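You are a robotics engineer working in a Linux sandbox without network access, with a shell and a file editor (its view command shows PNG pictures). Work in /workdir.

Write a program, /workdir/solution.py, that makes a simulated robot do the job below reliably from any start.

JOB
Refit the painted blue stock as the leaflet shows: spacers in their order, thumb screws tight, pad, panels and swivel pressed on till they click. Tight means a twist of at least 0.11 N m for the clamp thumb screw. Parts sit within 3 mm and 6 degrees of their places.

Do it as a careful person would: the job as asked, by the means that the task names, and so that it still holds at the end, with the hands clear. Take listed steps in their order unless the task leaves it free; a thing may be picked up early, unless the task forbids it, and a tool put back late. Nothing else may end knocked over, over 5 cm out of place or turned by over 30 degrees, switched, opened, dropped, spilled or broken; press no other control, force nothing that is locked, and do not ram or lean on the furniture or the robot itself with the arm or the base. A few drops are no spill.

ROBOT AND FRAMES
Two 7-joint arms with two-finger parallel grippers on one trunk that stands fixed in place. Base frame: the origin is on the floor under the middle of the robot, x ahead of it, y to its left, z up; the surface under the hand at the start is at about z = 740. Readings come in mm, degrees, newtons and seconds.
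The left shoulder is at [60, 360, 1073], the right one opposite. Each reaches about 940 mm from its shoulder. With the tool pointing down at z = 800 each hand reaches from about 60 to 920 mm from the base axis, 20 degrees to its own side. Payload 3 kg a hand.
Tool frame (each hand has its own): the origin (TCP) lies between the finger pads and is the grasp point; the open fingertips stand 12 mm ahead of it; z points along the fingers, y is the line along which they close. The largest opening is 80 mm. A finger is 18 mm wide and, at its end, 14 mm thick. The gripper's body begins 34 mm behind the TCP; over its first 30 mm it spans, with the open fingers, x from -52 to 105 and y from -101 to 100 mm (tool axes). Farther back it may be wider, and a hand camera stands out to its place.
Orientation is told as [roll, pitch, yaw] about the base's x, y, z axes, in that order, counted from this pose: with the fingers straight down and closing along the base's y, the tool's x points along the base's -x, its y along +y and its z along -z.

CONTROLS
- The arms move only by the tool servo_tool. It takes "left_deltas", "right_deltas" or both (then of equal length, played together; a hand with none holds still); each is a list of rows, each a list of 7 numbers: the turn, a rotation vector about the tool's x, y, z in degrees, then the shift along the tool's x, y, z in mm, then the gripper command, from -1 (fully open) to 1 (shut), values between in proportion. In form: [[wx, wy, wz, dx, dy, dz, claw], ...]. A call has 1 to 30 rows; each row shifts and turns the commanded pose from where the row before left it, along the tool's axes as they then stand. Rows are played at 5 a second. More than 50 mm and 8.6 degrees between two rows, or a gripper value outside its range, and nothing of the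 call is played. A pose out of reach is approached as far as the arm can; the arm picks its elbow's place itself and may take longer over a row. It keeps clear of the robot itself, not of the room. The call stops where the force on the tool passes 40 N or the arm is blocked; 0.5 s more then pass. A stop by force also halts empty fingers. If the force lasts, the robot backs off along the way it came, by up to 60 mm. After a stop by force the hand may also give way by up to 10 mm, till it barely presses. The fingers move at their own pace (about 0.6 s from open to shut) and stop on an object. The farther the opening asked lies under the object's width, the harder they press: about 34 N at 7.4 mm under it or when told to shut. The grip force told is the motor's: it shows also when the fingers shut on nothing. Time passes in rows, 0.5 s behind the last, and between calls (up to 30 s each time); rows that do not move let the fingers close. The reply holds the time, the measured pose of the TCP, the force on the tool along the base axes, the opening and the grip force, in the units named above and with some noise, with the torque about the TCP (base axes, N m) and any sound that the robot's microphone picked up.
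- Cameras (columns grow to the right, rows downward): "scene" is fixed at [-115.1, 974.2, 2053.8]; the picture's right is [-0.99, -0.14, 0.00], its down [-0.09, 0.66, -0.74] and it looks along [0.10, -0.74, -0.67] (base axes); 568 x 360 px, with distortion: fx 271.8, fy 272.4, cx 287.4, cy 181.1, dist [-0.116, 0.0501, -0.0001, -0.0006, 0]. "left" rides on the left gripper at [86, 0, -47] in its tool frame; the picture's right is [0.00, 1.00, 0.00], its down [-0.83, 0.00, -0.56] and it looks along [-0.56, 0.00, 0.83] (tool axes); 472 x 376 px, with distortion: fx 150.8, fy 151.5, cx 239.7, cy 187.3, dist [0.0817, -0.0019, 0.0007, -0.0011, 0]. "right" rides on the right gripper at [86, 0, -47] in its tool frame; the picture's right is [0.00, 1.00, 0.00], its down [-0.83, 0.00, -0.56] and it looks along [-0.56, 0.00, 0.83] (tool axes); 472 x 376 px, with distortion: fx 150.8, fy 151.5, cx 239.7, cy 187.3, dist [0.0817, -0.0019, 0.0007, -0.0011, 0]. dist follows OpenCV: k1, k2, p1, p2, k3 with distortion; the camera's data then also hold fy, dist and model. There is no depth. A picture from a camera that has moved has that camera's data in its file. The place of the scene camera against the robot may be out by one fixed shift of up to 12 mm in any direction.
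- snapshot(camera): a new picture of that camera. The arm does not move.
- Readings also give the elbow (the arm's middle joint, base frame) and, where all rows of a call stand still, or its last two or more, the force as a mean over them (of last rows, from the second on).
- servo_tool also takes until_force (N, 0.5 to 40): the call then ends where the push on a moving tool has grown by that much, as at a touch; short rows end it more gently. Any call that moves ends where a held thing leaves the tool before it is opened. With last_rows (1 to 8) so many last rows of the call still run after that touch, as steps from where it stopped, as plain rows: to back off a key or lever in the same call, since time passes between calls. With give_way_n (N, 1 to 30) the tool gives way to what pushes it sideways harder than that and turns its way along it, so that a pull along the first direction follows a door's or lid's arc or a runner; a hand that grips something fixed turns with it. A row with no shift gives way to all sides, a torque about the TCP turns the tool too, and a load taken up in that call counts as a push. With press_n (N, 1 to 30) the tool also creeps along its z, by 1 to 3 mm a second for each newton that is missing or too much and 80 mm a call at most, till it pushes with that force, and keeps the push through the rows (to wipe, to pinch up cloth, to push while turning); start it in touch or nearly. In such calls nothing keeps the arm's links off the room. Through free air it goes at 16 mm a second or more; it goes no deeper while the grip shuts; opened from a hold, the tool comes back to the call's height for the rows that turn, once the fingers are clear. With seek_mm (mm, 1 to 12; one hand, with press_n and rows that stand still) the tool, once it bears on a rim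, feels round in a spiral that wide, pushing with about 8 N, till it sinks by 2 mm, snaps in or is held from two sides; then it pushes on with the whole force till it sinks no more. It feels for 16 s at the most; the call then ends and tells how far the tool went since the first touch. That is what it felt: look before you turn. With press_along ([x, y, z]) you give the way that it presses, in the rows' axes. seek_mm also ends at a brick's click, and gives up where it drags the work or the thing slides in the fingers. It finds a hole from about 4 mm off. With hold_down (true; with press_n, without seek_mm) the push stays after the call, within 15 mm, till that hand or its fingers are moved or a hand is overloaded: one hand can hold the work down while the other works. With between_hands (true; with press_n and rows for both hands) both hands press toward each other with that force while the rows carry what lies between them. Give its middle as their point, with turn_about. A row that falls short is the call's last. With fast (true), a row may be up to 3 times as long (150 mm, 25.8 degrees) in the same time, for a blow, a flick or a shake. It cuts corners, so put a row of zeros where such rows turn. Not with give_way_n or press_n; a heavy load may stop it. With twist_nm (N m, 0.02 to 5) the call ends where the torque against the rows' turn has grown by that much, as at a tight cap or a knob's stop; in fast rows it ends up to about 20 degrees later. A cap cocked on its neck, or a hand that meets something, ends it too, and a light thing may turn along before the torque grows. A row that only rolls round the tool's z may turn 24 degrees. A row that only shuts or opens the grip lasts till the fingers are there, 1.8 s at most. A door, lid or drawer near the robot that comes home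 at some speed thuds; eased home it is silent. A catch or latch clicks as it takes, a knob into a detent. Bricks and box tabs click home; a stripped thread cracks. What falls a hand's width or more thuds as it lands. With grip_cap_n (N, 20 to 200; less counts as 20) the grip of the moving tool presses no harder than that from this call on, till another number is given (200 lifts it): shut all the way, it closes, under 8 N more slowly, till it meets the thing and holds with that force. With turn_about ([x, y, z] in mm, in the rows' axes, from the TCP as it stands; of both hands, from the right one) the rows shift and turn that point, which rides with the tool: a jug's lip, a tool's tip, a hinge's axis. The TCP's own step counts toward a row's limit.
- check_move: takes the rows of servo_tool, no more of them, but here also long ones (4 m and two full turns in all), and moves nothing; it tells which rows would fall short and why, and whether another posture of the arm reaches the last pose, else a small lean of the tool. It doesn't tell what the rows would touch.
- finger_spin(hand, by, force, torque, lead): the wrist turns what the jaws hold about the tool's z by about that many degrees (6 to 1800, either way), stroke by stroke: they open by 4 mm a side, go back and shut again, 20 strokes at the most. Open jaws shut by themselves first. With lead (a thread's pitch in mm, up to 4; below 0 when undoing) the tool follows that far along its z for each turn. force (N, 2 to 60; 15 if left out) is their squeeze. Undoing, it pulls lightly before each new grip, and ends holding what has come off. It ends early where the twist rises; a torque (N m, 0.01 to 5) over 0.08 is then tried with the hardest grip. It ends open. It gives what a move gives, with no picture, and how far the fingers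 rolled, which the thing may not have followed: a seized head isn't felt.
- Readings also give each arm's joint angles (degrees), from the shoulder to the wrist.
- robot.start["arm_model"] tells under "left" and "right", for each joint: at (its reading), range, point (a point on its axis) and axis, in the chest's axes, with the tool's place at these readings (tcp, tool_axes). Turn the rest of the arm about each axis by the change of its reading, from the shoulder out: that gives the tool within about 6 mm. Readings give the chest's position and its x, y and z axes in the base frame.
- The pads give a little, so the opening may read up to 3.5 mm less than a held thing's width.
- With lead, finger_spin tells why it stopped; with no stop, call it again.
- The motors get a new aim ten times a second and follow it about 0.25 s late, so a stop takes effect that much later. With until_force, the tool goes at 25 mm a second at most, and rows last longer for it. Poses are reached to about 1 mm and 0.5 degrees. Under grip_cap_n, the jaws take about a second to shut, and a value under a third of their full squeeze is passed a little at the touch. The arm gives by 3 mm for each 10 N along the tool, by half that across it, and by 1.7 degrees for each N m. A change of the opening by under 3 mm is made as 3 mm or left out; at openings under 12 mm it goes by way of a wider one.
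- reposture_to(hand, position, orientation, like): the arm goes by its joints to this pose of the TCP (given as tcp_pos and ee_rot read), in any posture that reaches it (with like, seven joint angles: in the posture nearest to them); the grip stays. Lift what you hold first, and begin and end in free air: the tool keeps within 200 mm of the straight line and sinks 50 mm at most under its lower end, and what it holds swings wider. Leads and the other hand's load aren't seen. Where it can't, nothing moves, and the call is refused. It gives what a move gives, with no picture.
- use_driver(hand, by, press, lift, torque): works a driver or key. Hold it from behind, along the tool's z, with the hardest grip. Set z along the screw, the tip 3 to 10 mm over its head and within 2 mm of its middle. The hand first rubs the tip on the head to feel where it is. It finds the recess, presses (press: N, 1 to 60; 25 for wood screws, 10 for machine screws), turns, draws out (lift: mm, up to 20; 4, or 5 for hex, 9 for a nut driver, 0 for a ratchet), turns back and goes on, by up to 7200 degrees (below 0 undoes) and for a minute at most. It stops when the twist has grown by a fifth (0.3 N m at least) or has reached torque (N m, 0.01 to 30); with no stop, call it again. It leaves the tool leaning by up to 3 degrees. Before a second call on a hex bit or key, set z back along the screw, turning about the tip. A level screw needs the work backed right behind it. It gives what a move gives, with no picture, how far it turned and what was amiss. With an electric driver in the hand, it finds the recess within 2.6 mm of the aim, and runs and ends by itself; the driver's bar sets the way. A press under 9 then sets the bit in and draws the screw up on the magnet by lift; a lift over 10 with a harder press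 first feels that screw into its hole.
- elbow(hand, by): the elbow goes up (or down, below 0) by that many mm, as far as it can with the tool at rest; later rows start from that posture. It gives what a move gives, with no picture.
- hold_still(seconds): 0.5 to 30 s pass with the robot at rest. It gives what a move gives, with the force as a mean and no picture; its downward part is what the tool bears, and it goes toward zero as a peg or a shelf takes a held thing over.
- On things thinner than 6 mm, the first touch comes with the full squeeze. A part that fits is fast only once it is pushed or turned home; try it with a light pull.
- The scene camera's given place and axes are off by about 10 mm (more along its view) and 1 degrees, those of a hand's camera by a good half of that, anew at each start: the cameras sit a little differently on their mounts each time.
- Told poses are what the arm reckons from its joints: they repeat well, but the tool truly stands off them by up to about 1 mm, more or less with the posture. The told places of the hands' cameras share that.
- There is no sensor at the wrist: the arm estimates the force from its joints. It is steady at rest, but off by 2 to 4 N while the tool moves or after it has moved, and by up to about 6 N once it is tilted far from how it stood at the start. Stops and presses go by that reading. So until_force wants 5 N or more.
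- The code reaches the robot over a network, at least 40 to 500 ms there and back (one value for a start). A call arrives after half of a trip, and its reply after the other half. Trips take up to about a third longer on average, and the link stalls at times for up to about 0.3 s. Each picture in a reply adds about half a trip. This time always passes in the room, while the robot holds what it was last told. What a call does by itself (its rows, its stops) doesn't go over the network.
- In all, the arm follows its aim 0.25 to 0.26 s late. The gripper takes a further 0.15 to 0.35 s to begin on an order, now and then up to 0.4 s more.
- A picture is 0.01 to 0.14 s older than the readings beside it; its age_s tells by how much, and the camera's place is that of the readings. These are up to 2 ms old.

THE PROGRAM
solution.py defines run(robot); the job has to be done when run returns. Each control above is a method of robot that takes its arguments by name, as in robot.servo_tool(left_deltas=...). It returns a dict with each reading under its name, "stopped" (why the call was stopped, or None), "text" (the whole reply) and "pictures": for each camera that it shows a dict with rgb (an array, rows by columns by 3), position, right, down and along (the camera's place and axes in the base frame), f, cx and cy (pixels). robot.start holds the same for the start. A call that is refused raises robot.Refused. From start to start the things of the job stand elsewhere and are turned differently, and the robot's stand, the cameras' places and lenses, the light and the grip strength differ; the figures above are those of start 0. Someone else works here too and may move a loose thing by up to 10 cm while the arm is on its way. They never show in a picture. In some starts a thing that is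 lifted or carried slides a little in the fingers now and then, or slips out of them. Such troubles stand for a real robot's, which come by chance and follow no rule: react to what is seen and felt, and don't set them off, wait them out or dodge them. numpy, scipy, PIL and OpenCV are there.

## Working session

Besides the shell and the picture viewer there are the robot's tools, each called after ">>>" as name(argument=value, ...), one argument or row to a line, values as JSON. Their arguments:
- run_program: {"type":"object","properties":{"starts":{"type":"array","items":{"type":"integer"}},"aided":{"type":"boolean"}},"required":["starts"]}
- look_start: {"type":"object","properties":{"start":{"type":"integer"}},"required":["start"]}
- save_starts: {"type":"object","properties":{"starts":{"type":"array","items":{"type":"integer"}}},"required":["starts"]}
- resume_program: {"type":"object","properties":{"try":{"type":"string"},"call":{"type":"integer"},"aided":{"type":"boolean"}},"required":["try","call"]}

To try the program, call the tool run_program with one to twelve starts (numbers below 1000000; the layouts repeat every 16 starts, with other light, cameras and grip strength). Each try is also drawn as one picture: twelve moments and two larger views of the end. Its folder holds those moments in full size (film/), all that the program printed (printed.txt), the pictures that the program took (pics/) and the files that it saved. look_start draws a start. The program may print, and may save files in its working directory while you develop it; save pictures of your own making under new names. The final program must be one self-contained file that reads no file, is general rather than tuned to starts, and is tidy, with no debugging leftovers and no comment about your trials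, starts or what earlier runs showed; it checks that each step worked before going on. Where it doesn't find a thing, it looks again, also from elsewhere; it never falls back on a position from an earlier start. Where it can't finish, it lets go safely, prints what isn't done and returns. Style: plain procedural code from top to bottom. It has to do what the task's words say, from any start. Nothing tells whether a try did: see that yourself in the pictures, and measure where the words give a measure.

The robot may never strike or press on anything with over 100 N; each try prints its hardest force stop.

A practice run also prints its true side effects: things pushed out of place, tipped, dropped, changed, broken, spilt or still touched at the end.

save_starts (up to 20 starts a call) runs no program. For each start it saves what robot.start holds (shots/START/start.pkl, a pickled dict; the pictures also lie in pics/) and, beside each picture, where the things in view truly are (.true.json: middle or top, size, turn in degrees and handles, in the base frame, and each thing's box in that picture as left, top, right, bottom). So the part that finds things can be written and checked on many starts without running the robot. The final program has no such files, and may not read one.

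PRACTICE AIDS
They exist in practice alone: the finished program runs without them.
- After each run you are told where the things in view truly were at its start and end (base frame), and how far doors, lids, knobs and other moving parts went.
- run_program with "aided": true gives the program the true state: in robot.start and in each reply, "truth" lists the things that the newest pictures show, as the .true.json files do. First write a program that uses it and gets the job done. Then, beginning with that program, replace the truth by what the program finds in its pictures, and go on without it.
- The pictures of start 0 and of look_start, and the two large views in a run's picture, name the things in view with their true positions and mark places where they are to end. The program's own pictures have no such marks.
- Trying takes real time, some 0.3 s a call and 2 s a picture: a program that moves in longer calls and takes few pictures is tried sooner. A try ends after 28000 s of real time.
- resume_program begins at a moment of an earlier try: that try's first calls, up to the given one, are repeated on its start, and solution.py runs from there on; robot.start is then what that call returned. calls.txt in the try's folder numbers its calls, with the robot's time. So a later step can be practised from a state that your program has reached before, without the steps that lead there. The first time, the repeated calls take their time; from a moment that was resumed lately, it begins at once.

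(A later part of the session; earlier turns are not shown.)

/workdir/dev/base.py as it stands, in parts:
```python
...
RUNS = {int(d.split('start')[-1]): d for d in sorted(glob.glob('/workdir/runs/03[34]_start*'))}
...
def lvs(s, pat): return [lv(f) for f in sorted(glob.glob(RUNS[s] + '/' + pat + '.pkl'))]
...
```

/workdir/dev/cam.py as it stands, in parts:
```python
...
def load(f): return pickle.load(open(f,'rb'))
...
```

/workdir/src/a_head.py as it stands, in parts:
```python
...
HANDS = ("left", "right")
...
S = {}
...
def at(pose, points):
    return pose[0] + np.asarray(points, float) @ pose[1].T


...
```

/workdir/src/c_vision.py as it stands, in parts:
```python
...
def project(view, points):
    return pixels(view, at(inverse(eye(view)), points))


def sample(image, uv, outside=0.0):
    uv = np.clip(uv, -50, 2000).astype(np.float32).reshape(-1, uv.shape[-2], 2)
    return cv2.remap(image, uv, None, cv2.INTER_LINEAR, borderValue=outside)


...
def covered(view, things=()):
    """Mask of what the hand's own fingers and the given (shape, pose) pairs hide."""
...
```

View /workdir/v/a.png

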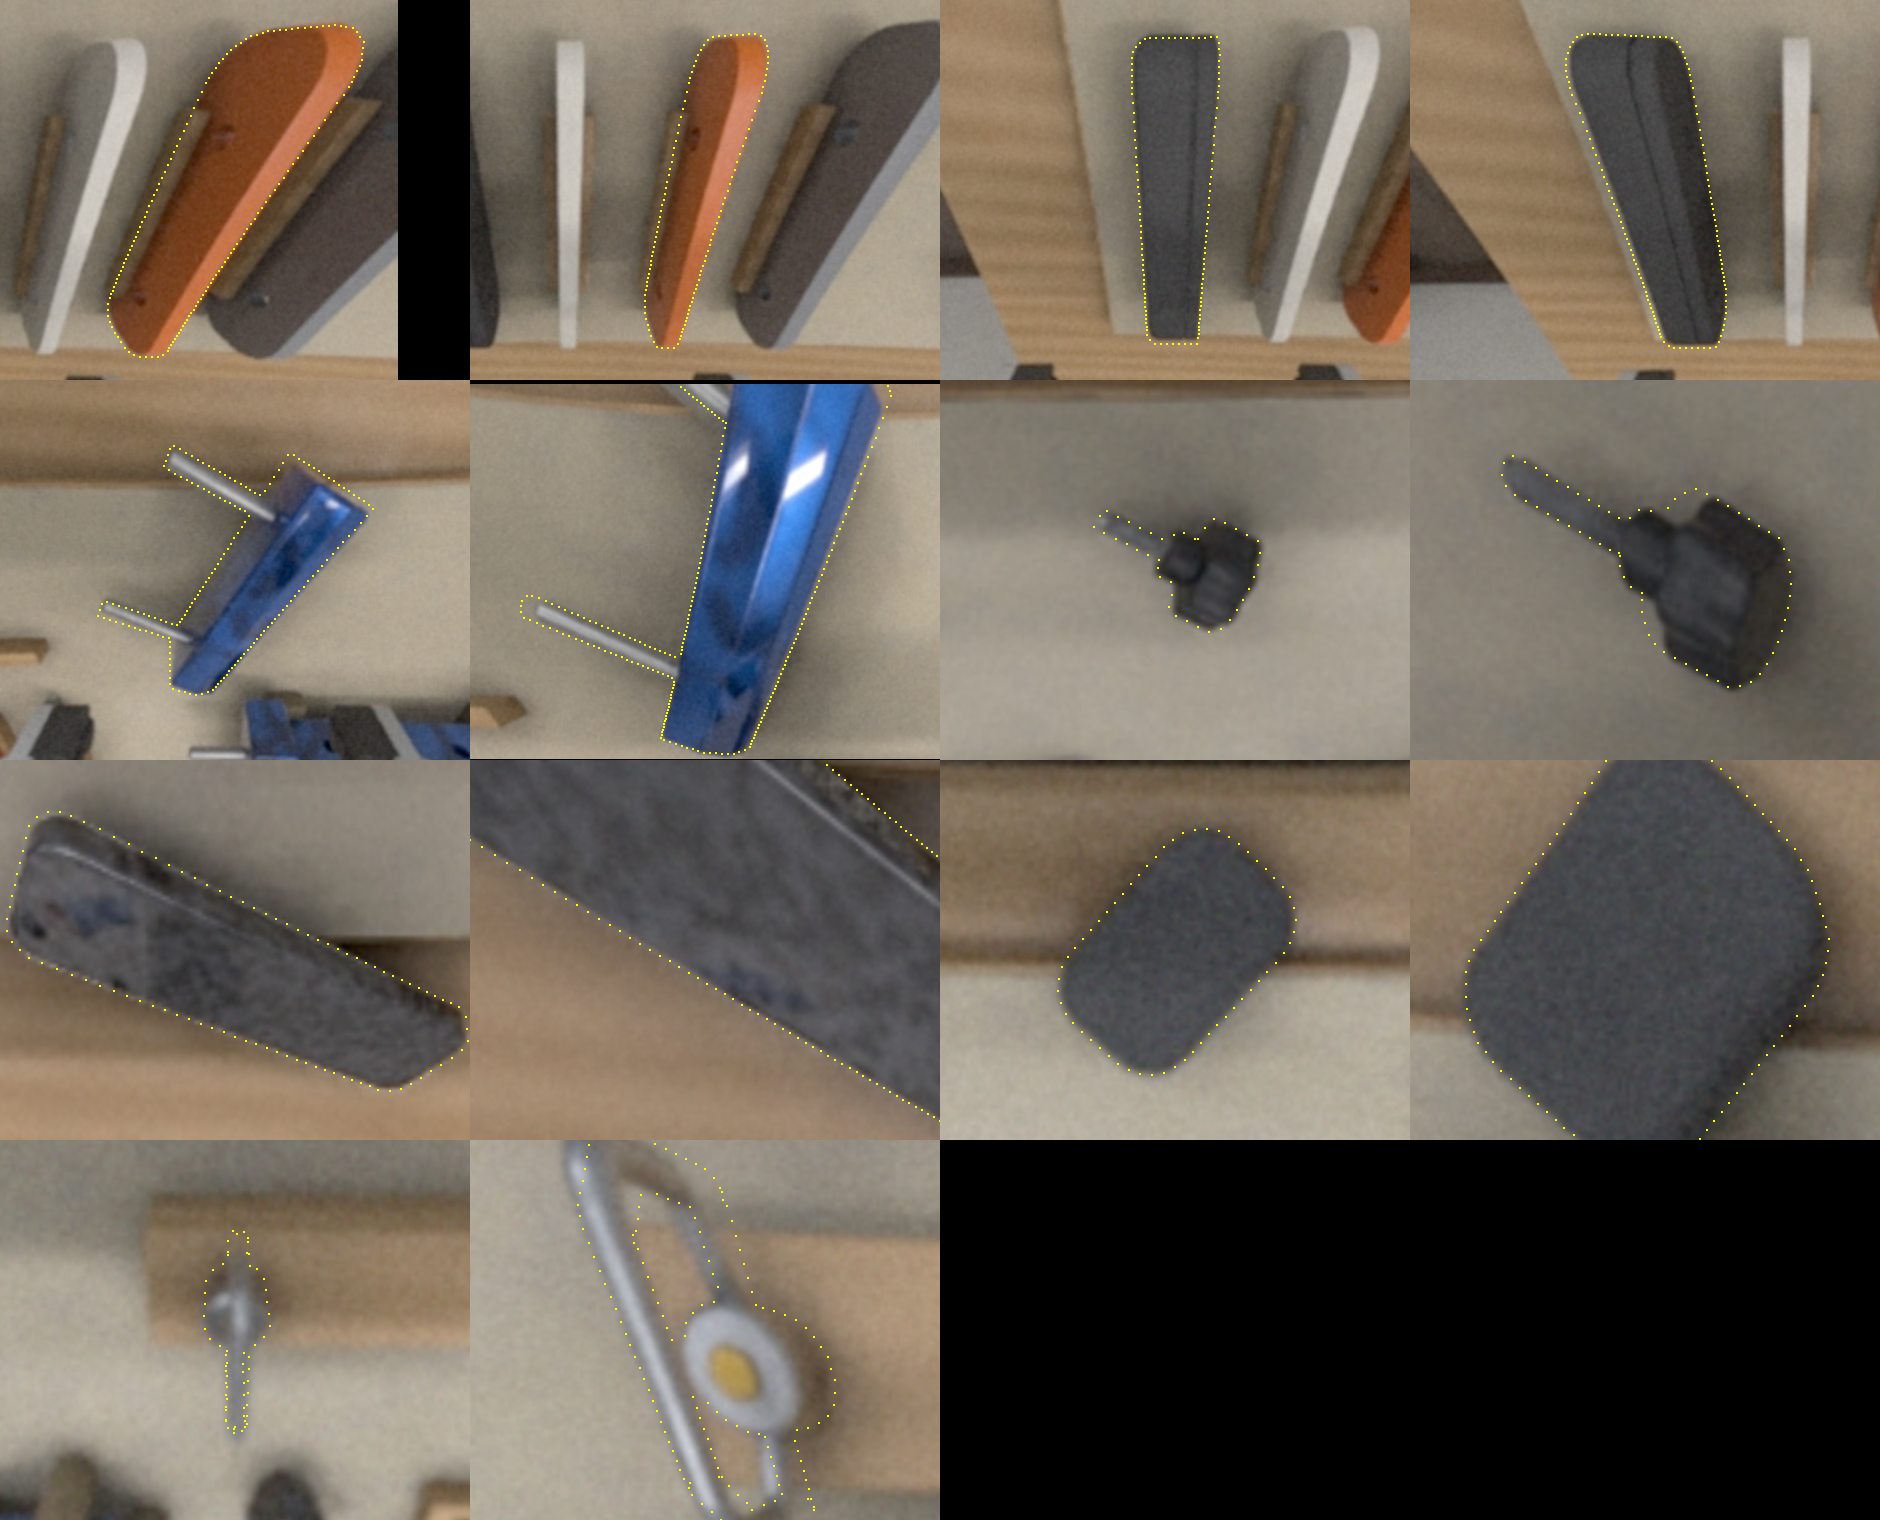

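View /workdir/v/b.png

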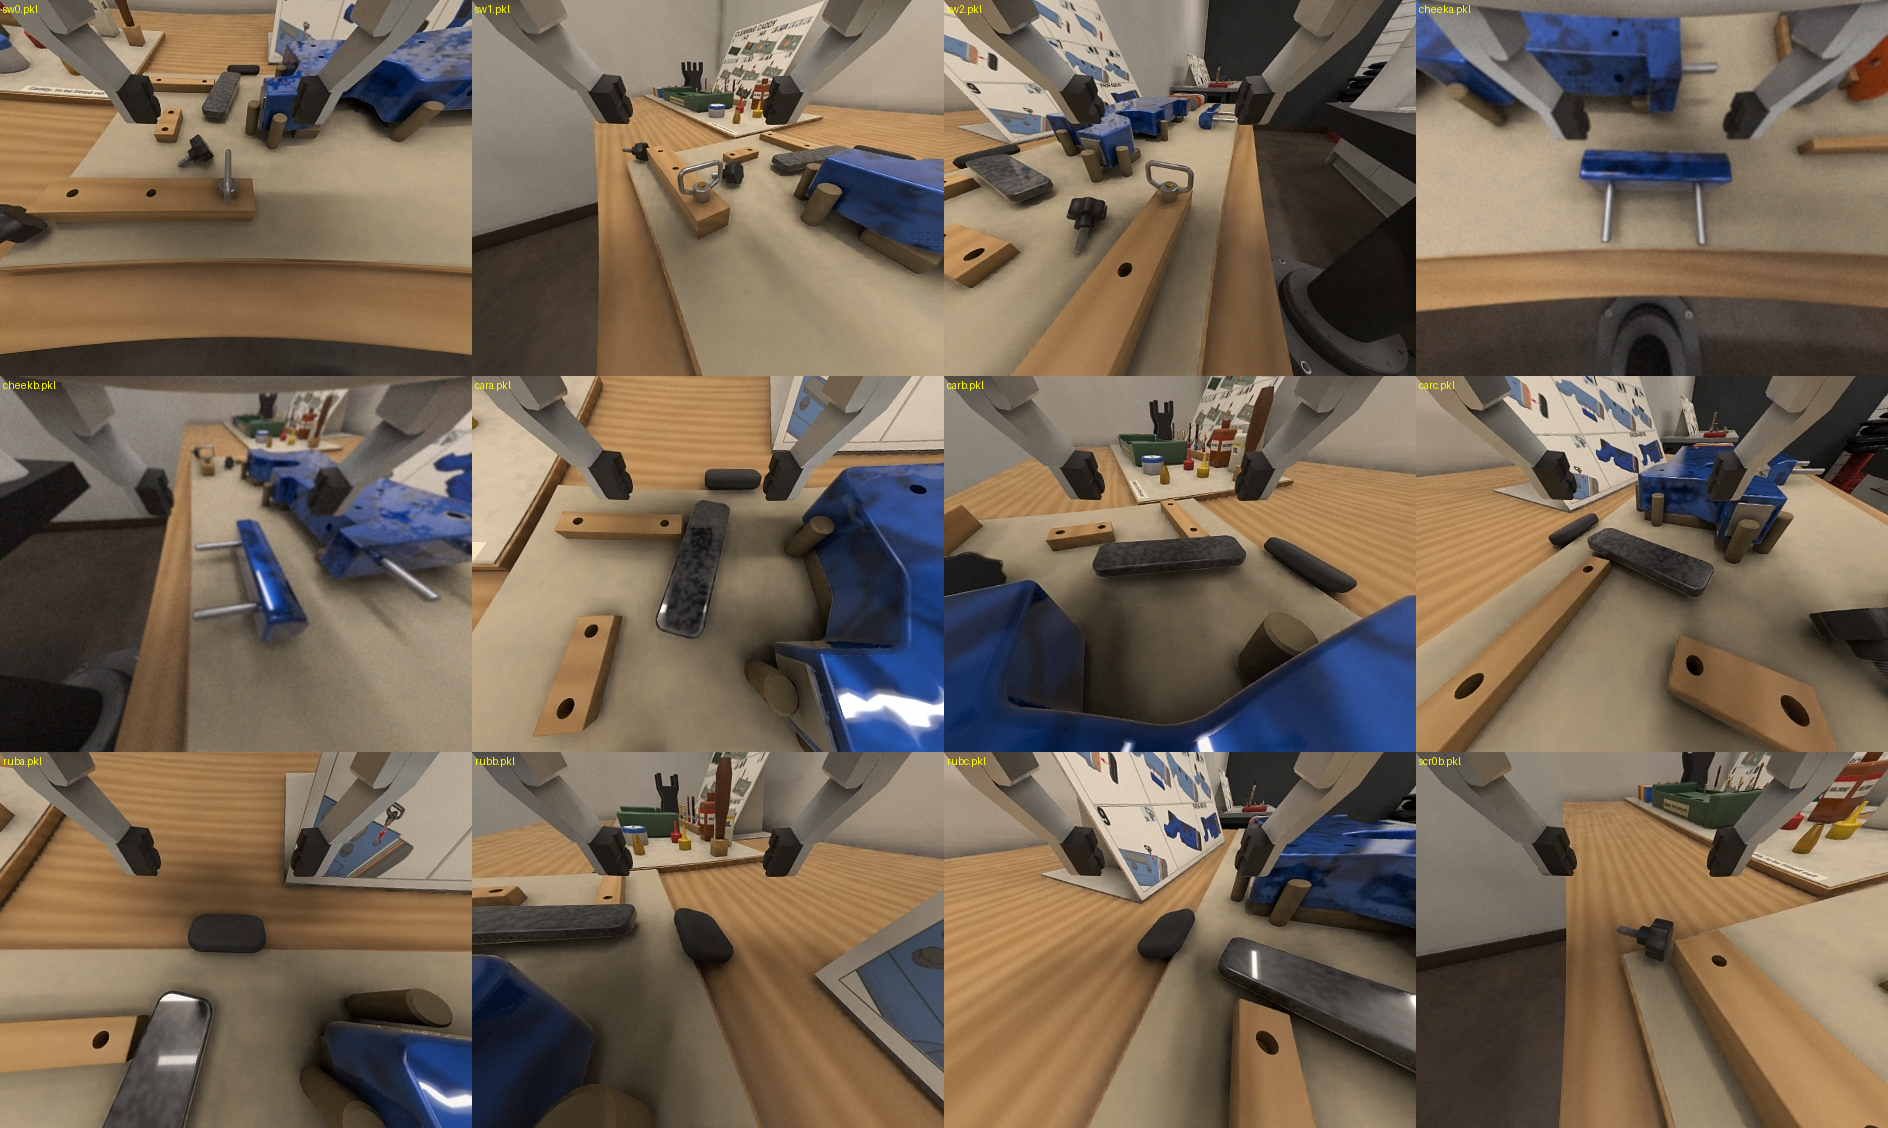

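```bash
cd /workdir; cat dev/e10.py; echo ------; cat dev/e9.py | head -90; echo ------; cat dev/e14.py; cut -c1-200 runs/030_start5/printed.txt | head -60
```

```text
def goto2(pl, pr, n=2, size=3):
    for i in range(n):
        el, er = pl - pose('left')[0], pr - pose('right')[0]
        if i and max(np.abs(el).max(), np.abs(er).max()) < 0.4: break
        both(el, er, size, 2)
def run(robot):
    B = begin(robot, [630, 70, 0])
    h, o = 'right', 'left'
    pad = V(685, -317.3, 771.5)
    RL, RR = ori(0, -12, 0), rot(X, 25) @ ori(0, 4, 0)
    move(o, B + [-40, 150, 900], RL, w=0)
    move(h, pose(h)[0] + [0, 0, 30], ori())
    move(h, pad + [0, 0, 90], ori(), w=44)
    D = 18
    fine(h, pad + [0, 0, D])
    grip(h, 0)
    step(h, [0, 0, 20], 5); step(h, [0, 0, 50])
    pad = V(676, -60 - 13 - 8, 771.5)
    move(h, pad + [0, 0, D + 60]); fine(h, pad + [0, 0, D + 2]); step(h, [0, 0, -2])
    step(h, [0, 0, 0], w=32, tail=3)
    step(h, [0, 0, 60])
    tell(h, 'pad', 'butt stock', save='pad0')
    pr = pad + [67.5, -2, 0] - RR @ V(9, 0, 7)
    pl = pad + [-67.5, -2, -2] - RL @ V(-9, 0, 12.5)
    move(h, pr + [4, 0, 70], RR, w=0); fine(h, pr + [4, 0, 0])
    move(o, pl + [-4, 0, 90]); fine(o, pl + [-4, 0, 0])
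    L0, R0 = pose(o)[0], pose(h)[0]
    yz = V(0, 1, 1)
    for i in range(5):
        both([2.8, 0, 0] + (L0 - pose(o)[0]) * yz * 1.2, [-2.8, 0, 0] + (R0 - pose(h)[0]) * yz * 1.2, 1, 2)
    tell(h, 'pad', save='pad2'); snap(o, 'pad3')
    L1, R1 = pose(o)[0], pose(h)[0]
    dx = pr[0] + 0.3 - R1[0]
    def place(d):
        for i in range(4):
            el, er = L1 + d - pose(o)[0], R1 + d - pose(h)[0]
            el[0] = er[0] = (el[0] + er[0]) / 2
            if i and max(np.abs(el).max(), np.abs(er).max()) < 0.45: break
            both(el, er, 3, 2)
    place(V(dx, 3, 13.4))
    tell(h, 'pad', save='pad4'); snap(o, 'pad4l')
    place(V(dx, 4, 13.4))
    for i in range(9):
        both([0, 2.5, 0], [0, 2.5, 0], 1, 2)
        if force(h)[1] + force(o)[1] < -14: break
    tell(h, 'pad', 'butt stock', save='pad5'); snap(o, 'pad5l')
    both([-16, -2, 0], [16, -2, 0], 2, 2)
    tell(h, 'pad', 'butt stock', save='pad6')
    resync(o); resync(h); step(o, [-15, 0, 70]); move(o, B + [-20, 90, 880], ori())
    move(o, B + [40, 90, 822])
    touch(o, [0, 0, -10], 5)
    press(o, -Z, 25, hold_down=True)
    step(h, [0, 0, 60])
    RP = rot(X, 25) @ ori()
    tip = lambda p: V(*p) - RP @ V(0, 13.8, 12.5)
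    move(h, tip([676, -100, 840]), RP); move(h, tip([676, -100, 785]))
    touch(h, [0, 30, 0], 8)
    tell(h, 'pad', 'work board', 'butt stock')
    for f in (10, 14, 18, 22, 26, 30):
        press(h, Y, f)
        tell(h, 'pad', 'work board', 'butt stock')
    step(h, [0, -25, 0]); step(h, [0, 0, 80])
    resync(o)
    step(o, [0, 0, 60])
    tell(h, 'pad', 'work board', 'butt stock', save='pad7')
------
def goto2(pl, pr, n=2, size=3):
    for i in range(n):
        el, er = pl - pose('left')[0], pr - pose('right')[0]
        if i and max(np.abs(el).max(), np.abs(er).max()) < 0.4: break
        both(el, er, size, 2)
def run(robot):
    B = begin(robot, [630, 70, 0])
    h, o = 'right', 'left'
    pad = V(685, -317.3, 771.5)
    RL, RR = ori(0, -12, 0), rot(X, 25) @ ori(0, 4, 0)
    move(o, B + [-40, 150, 900], RL, w=0)
    move(h, pose(h)[0] + [0, 0, 30], ori())
    move(h, pad + [0, 0, 90], ori(), w=44)
    D = 18
    fine(h, pad + [0, 0, D])
    grip(h, 0)
    step(h, [0, 0, 20], 5); step(h, [0, 0, 50])
    pad = V(676, -60 - 13 - 8, 771.5)
    move(h, pad + [0, 0, D + 60]); fine(h, pad + [0, 0, D + 2]); step(h, [0, 0, -2])
    step(h, [0, 0, 0], w=32, tail=3)
    step(h, [0, 0, 60])
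    tell(h, 'pad', 'butt stock', save='pad0')
    pr = pad + [67.5, -2, 0] - RR @ V(9, 0, 7)
    pl = pad + [-67.5, -2, -2] - RL @ V(-9, 0, 12.5)
    move(h, pr + [4, 0, 70], RR, w=0); fine(h, pr + [4, 0, 0])
    move(o, pl + [-4, 0, 90]); fine(o, pl + [-4, 0, 0])
    L0, R0 = pose(o)[0], pose(h)[0]
    yz = V(0, 1, 1)
    for i in range(5):
        both([2.8, 0, 0] + (L0 - pose(o)[0]) * yz * 1.2, [-2.8, 0, 0] + (R0 - pose(h)[0]) * yz * 1.2, 1, 2)
    tell(h, 'pad', save='pad2'); snap(o, 'pad3')
    L1, R1 = pose(o)[0], pose(h)[0]
    dx = pr[0] + 0.3 - R1[0]
    def place(d):
        for i in range(4):
            el, er = L1 + d - pose(o)[0], R1 + d - pose(h)[0]
            el[0] = er[0] = (el[0] + er[0]) / 2
            if i and max(np.abs(el).max(), np.abs(er).max()) < 0.45: break
            both(el, er, 3, 2)
    place(V(dx, 3, 13.4))
    tell(h, 'pad', save='pad4'); snap(o, 'pad4l')
    for off in ((0, 0), (0, -1), (0, 1), (1, 0), (-1, 0), (0, -2), (0, 2), (2, 0), (-2, 0), (0, 0)):
        print('OFFSET', off)
        place(V(dx + off[0], 4, 13.4 + off[1]))
        tell(h, 'pad')
        for i in range(3):
            both([0, 2.5, 0], [0, 2.5, 0], 1, 2)
            if force(h)[1] + force(o)[1] < -9: break
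        tell(h, 'pad', 'butt stock')
        both([0, -2.5 * (i + 1), 0], [0, -2.5 * (i + 1), 0], 1, 2)
------
def hop(h, p, drop, depth, name, offs=((0, 0), (1.2, 0), (-1.2, 0), (0, 1.2), (0, -1.2), (1.2, 1.2), (-1.2, 1.2), (1.2, -1.2), (-1.2, -1.2)), R=None):
    for off in offs:
        fine(h, p + [*off, 0], R)
        touch(h, [0, 0, -drop], 5)
        tell(h, name, 'butt stock')
        if pose(h)[0][2] < p[2] - depth: return True
        step(h, [0, 0, 4])
def clickdown(h, name):
    for f in (8, 12, 16, 20, 24, 28, 32):
        r = press(h, -Z, min(f, 30))
        tell(h, name)
        if 'heard' in r['text']: break
def run(robot):
    B = begin(robot, [630, 70, 0])
    h, o = 'left', 'right'
    move(o, B + [-100, -350, 950], ori())
    c = V(697, 355, 760)
    move(h, c + [0, 0, 120], ori(0, 0, -13), w=42)
    tell(h, 'carbon', save='p0')
    g = V(697, 355, 760 + 12.5 - 2)
    move(h, g + [0, 0, 15]); fine(h, g, until_force=10)
    grip(h, 0); tell(h, 'carbon', save='p1')
    step(h, [0, 0, 20], 5); step(h, [0, 0, 80])
    move(h, B + [69.5, 23.6, 860], ori(0, 0, -90))
    r = tell(h, 'carbon', 'butt stock', save='p2')
    s = np.array(thing('carbon', r)[0]['centre'])
    p = pose(h)[0] + stockpt(r, 69.55, 23.65, 804 + 8.5 + 3) - s
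    hop(h, p, 14, 5.5, 'carbon')
    snap(h, 'p3')
    step(h, [0, 0, 0], w=42, tail=3); step(h, [0, 0, 25]); tell(h, 'carbon', save='p4')
    step(h, [0, 0, 0], w=0, tail=4)
    touch(h, [0, 0, -30], 6)
    clickdown(h, 'carbon')
    step(h, [0, 0, 70]); tell(h, 'carbon', save='p5')
    c = V(519, 345, 784)
    move(h, c + [0, 0, 100], ori(), w=26)
    fine(h, c + [0, 0, 4])
    grip(h, 0); tell(h, 'swivel', save='p6')
    step(h, [0, 0, 20], 5); step(h, [0, 0, 60])
    move(h, B + [77.6, -74, 860], ori(0, 0, -90))
    r = tell(h, 'swivel', 'butt stock', save='p7')
    print(S['last']['left_joint angles'])
    s = np.array(thing('swivel', r)[0]['centre'])
    p = pose(h)[0] + stockpt(r, 77.6, -74, 804 + 20.5 + 3) - s
    hop(h, p, 14, 5.5, 'swivel')
    clickdown(h, 'swivel')
    snap(h, 'p8')
    step(h, [0, 0, 10], w=30, tail=3); step(h, [0, 0, 70]); tell(h, 'swivel')
    c = V(795, 322, 750)
    R = ori(0, 0, 0)
    move(h, c + [0, 0, 120], R, w=70)
    move(h, c + [0, 0, 30]); fine(h, c + [1, 0, 10], until_force=10)
    grip(h, 0); tell(h, 'rubber', save='p9')
    step(h, [0, 0, 20], 5); step(h, [0, 0, 80])
    for pitch in (25, -25):
        move(h, B + [69.5, 170, 880], ori(0, 0, -90) @ rot(Y, pitch))
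        r = tell(h, 'rubber', 'butt stock', save='p10')
        if thing('rubber', r)[0]['tilt'] < 10: break
    s = np.array(thing('rubber', r)[0]['centre'])
    p = pose(h)[0] + stockpt(r, 69.65, 170.1, 804 + 10 + 3) - s
    hop(h, p, 14, 5, 'rubber')
    step(h, [0, 0, 0], w=70, tail=3); step(h, [0, 0, 35]); tell(h, 'rubber', save='p11')
    move(h, stockpt(r, 69.65, 170.1, 845), ori(0, 0, -90), w=0, tail=4)
    touch(h, [0, 0, -30], 6)
    clickdown(h, 'rubber')
    step(h, [0, 0, 70]); tell(h, 'rubber', 'carbon', 'swivel', 'butt stock', save='p12')
   TRUTH p0 carbon [ 67. 285. 760.] yaw 167.0 tilt 0
move left to [ 67.  285.  770.5] at [ 67.5 284.6 770.7] rot [-0.  -0.1 -0.1] F [-0.7, -0.4, 0.8] w 42.1 
grip left 0 31.1 37.9 [-0.6, -0.4, 0.8] None
   TRUTH p1 carbon [ 67. 286. 761.] yaw 167.0 tilt 1
   TRUTH p2 carbon [ 71.  23. 843.] yaw 90.0 tilt 0; butt stock [ 46.  73. 785.] yaw -90.0 tilt 0
move left to [ 69.8  24.4 819. ] at [ 69.8  24.6 823.7] rot [0. 0. 0.] F [-1.1, -1.2, 1.8] w 30.6 row 10 (left hand): TOUCH
   TRUTH  carbon [ 70.  25. 806.] yaw 90.0 tilt 0; butt stock [ 46.  73. 785.] yaw -90.0 tilt 0
   TRUTH p4 carbon [ 70.  25. 806.] yaw 90.0 tilt 0
move left to [ 69.7  24.3 818.7] at [ 69.5  24.7 827. ] rot [0.  0.  0.1] F [-0.2, -0.3, 2.8] w 0.0 row 18 (left hand): TOUCH
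press left 8 None at [ 70.   24.5 826.9] moved [ 0.5 -0.2 -0.1] rot [ 0.  -0.1  0.1] F [-1.0, 0.3, 7.7] w 0.0 t 27.0 None
   TRUTH  carbon [ 70.  25. 806.] yaw 90.0 tilt 0
press left 12 None at [ 70.   24.4 826.8] moved [ 0.  -0.1 -0.1] rot [ 0.  -0.1  0.1] F [-1.9, 1.7, 13.0] w 0.0 t 28.3 None
   TRUTH  carbon [ 70.  25. 806.] yaw 90.0 tilt 0
press left 16 None at [ 70.   24.3 826.8] moved [ 0.  -0.1  0. ] rot [ 0.  -0.1  0.1] F [-3.6, 2.7, 16.9] w 0.0 t 29.6 None
   TRUTH  carbon [ 70.  25. 806.] yaw 90.0 tilt 0
press left 20 None at [ 70.   24.2 826.7] moved [ 0.  -0.1 -0.1] rot [ 0.  -0.1  0.1] F [-5.4, 3.6, 20.8] w 0.0 t 31.1 None
   TRUTH  carbon [ 70.  25. 806.] yaw 90.0 tilt 0
press left 24 None at [ 70.   24.2 826.7] moved [0. 0. 0.] rot [ 0.  -0.2  0.1] F [-6.8, 4.2, 24.6] w 0.0 t 32.4 None
   TRUTH  carbon [ 70.  25. 806.] yaw 90.0 tilt 0
      NOTE ['heard: snap']
press left 28 None at [ 69.9  24.3 825.7] moved [-0.1  0.1 -1. ] rot [ 0.  -0.1  0.1] F [-8.8, 4.9, 26.1] w 0.0 t 33.7 None
   TRUTH  carbon [ 70.  25. 805.] yaw 90.0 tilt 0
move left to [ 69.9  24.3 895.7] at [ 69.8  24.4 882.6] rot [0.1 0.1 0.1] F [-0.1, -1.3, 0.8] w 0.0 
   TRUTH p5 carbon [ 70.  25. 805.] yaw 90.0 tilt 0
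grip left 0 12.9 38.4 [-1.3, -0.7, 0.1] None
   TRUTH p6 swivel [-111.  276.  785.] yaw 0.0 tilt 1
   TRUTH p7 swivel [ 78. -75. 858.] yaw -79.0 tilt 0; butt stock [ 46.  73. 785.] yaw -90.0 tilt 0
[15.6, 50.4, 19.2, 75.9, -18.1, 56.3, -51.5]
move left to [ 77.4 -72.4 817.6] at [ 77.6 -71.9 827.8] rot [ 0.   0.  -0.1] F [-0.8, -0.7, 0.7] w 12.7 row 5 (left hand): TOUCH
   TRUTH  swivel [ 78. -73. 824.] yaw -79.0 tilt 0; butt stock [ 46.  73. 785.] yaw -90.0 tilt 0
move left to [ 78.6 -72.4 817.6] at [ 78.8 -72.5 828.5] rot [-0.1  0.  -0.1] F [-2.0, -0.3, 2.0] w 12.7 row 5 (left hand): TOUCH
   TRUTH  swivel [ 79. -73. 824.] yaw -79.0 tilt 0; butt stock [ 46.  73. 785.] yaw -90.0 tilt 0
move left to [ 76.2 -72.4 817.6] at [ 76.7 -72.5 828.3] rot [ 0.   0.  -0.1] F [-0.2, -0.1, 1.6] w 12.7 row 6 (left hand): TOUCH
   TRUTH  swivel [ 77. -73. 824.] yaw -79.0 tilt 0; butt stock [ 46.  73. 785.] yaw -90.0 tilt 0
move left to [ 77.4 -71.2 817.6] at [ 77.5 -71.1 819.5] rot [-0.1 -0.1 -0.1] F [-0.9, -0.3, 4.2] w 12.7 
   TRUTH  swivel [ 78. -72. 816.] yaw -79.0 tilt 0; butt stock [ 46.  73. 785.] yaw -90.0 tilt 0
press left 8 None at [ 77.8 -71.2 819.3] moved [ 0.3 -0.1 -0.2] rot [-0.1 -0.2  0. ] F [-0.9, 1.0, 7.5] w 12.7 t 70.8 None
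   TRUTH  swivel [ 78. -72. 815.] yaw -79.0 tilt 0
      NOTE ['heard: snap']
press left 12 None at [ 77.6 -70.9 818.3] moved [-0.2  0.3 -1. ] rot [-0.1 -0.2 -0.1] F [-3.8, 3.0, 9.5] w 12.7 t 72.2 None
   TRUTH  swivel [ 78. -72. 815.] yaw -79.0 tilt 0
move left to [ 77.6 -70.9 828.3] at [ 76.9 -71.3 822.6] rot [-0.1 -0.2 -0.1] F [-1.1, -1.2, 0.3] w 29.7 
   TRUTH  swivel [ 77. -72. 815.] yaw -79.0 tilt 0
move left to [166. 252. 760.] at [165.6 252.5 759.9] rot [ 0.1 -0.1  0. ] F [-1.4, 0.3, 0.6] w 69.7 
grip left 0 54.7 37.5 [-1.1, -0.4, 1.0] None
   TRUTH p9 rubber [165. 253. 750.] yaw -1.0 tilt 25
   TRUTH p10 rubber [ 69. 175. 871.] yaw -91.0 tilt 50; butt stock [ 46.  72. 785.] yaw -90.0 tilt 0
   TRUTH p10 rubber [ 70. 167. 870.] yaw -91.0 tilt 1; butt stock [ 46.  72. 785.] yaw -90.0 tilt 0
move left to [ 69.  172.1 813. ] at [ 69.1 172.9 823.2] rot [ 0.1 -0.1 -0.2] F [-1.4, -0.4, 0.5] w 57.3 row 5 (left hand): TOUCH
   TRUTH  rubber [ 69. 170. 814.] yaw -91.0 tilt 1; butt stock [ 46.  72. 785.] yaw -90.0 tilt 0
move left to [ 70.2 172.1 813. ] at [ 70.1 172.2 823.8] rot [-0.   0.2  0.2] F [-0.5, -0.6, 3.0] w 57.3 row 4 (left hand): TOUCH
   TRUTH  rubber [ 70. 169. 814.] yaw -91.0 tilt 0; butt stock [ 46.  72. 785.] yaw -90.0 tilt 0
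move left to [ 67.8 172.1 813. ] at [ 67.8 172.  823.7] rot [-0.   0.2  0.2] F [-0.4, -0.2, 2.2] w 57.3 row 5 (left hand): TOUCH
   TRUTH  rubber [ 68. 169. 814.] yaw -91.0 tilt 0; butt stock [ 46.  72. 785.] yaw -90.0 tilt 0
move left to [ 69.  173.3 813. ] at [ 69.6 173.6 822.7] rot [-0.   0.1  0.3] F [0.1, 0.8, 2.7] w 57.3 row 6 (left hand): TOUCH
   TRUTH  rubber [ 70. 170. 813.] yaw -91.0 tilt 0; butt stock [ 46.  72. 785.] yaw -90.0 tilt 0
move left to [ 69.  170.9 813. ] at [ 69.  170.8 823.8] rot [-0.   0.2  0.1] F [-0.9, 0.7, 1.6] w 57.3 row 4 (left hand): TOUCH
   TRUTH  rubber [ 69. 167. 814.] yaw -91.0 tilt 0; butt stock [ 46.  72. 785.] yaw -90.0 tilt 0
move left to [ 70.2 173.3 813. ] at [ 70.8 173.4 822.8] rot [ 0.  0. -0.] F [-0.9, 0.2, 2.2] w 57.3 row 5 (left hand): TOUCH
   TRUTH  rubber [ 71. 170. 813.] yaw -91.0 tilt 0; butt stock [ 46.  72. 785.] yaw -90.0 tilt 0
```

```bash
cd /workdir; cat > dev/t8.py <<'E'
exec(open('/workdir/dev/base.py').read()); exec(open('/workdir/dev/shapes.py').read())
O, cal = pickle.load(open('dev/cal2.pkl', 'rb')); STOCK['outline'] = O
for s in sorted(RUNS):
    out = []
    for h in HANDS:
        S['mount'][h], P = cal[s, h]; cols = []
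        for v in lvs(s, 'over_%s*' % h) + lvs(s, 'cal_%s[12]' % h):
            g = np.stack(np.meshgrid(np.arange(-195, -80, 5), np.arange(-490, 350, 5), [-33]), -1).reshape(-1, 3)
            uv = project(v, at(P, g)); ok = sample(covered(v), uv, 1)[0] == 0
            cols.append(np.median(sample(v['rgb'], uv)[0][ok], 0))
        cols = np.array(cols); out.append('%s %s' % (cols[:, 1].round(), (cols.mean(0) / cols.mean(0)[1])))
    print(s, *out)
for n in ('carbon', 'rubber'):
    p, I = pickle.load(open('dev/par_%s.pkl' % n, 'rb'))
    print(n, [(i['s'], int(np.degrees(np.arcsin(i['pose'][1][2, 0]))), int(np.degrees(np.arcsin(i['pose'][1][2, 1]))), round(float(i['pose'][0][2]))) for i in I])
E
python dev/t8.py
```

```text
1 [109. 114. 100. 119. 104.] [1.08 1.   0.89] [107. 123. 109. 111.] [1.07 1.   0.92]
2 [104. 114. 102. 105. 109.] [1.08 1.   0.88] [155. 144. 152. 135.] [1.03 1.   0.92]
3 [125. 128. 117. 121. 116.] [1.09 1.   0.89] [121. 142. 121. 126.] [1.06 1.   0.9 ]
4 [127. 132. 126. 135. 125.] [1.07 1.   0.88] [129. 135. 131. 127.] [1.1  1.   0.84]
6 [116. 117. 110. 122. 110.] [1.09 1.   0.89] [100. 107. 110. 107.] [1.05 1.   0.9 ]
7 [132. 134. 132. 140. 121.] [1.13 1.   0.86] [131. 150. 121. 101.] [1.08 1.   0.91]
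8 [129. 135. 138. 143. 140.] [1.13 1.   0.83] [150. 156. 155. 133.] [1.08 1.   0.89]
9 [133. 130. 129. 129. 130.] [1.13 1.   0.85] [143. 143. 124. 142.] [1.09 1.   0.85]
10 [116. 110. 120. 109. 123.] [1.1  1.   0.86] [122. 129. 118. 116.] [1.11 1.   0.86]
11 [109. 115. 108. 101. 114.] [1.1  1.   0.89] [133. 149. 126. 128.] [1.06 1.   0.92]
12 [124. 131. 119. 127. 131.] [1.09 1.   0.89] [120. 146. 120. 131.] [1.08 1.   0.9 ]
13 [135. 132. 123. 147. 127.] [1.09 1.   0.88] [158. 161. 140. 140.] [1.06 1.   0.88]
14 [124. 128. 123. 127. 122.] [1.07 1.   0.91] [137. 145. 125. 124.] [1.08 1.   0.92]
15 [116. 111. 110. 112.  98.] [1.11 1.   0.85] [134. 135. 120. 106.] [1.09 1.   0.86]
carbon [(1, 0, 0, 772), (2, 0, 0, 771), (4, 16, 10, 760), (6, -16, -9, 759), (7, -6, 10, 763), (8, 0, 0, 773), (9, 11, 10, 760), (10, -3, -9, 763), (11, 0, 0, 768), (12, 16, -9, 760), (13, 0, -12, 764), (14, 0, 0, 771), (15, 16, 10, 761)]
rubber [(1, 0, 0, 768), (2, 0, -24, 768), (3, 0, 1, 768), (4, -20, -19, 762), (6, -1, 24, 756), (7, 0, 0, 769), (8, -20, -8, 762), (9, -18, -9, 762), (10, 0, 0, 769), (11, -4, 24, 770), (12, 0, 0, 769), (13, 0, 0, 769), (14, 0, 0, 769), (15, 0, 0, 769)]
```

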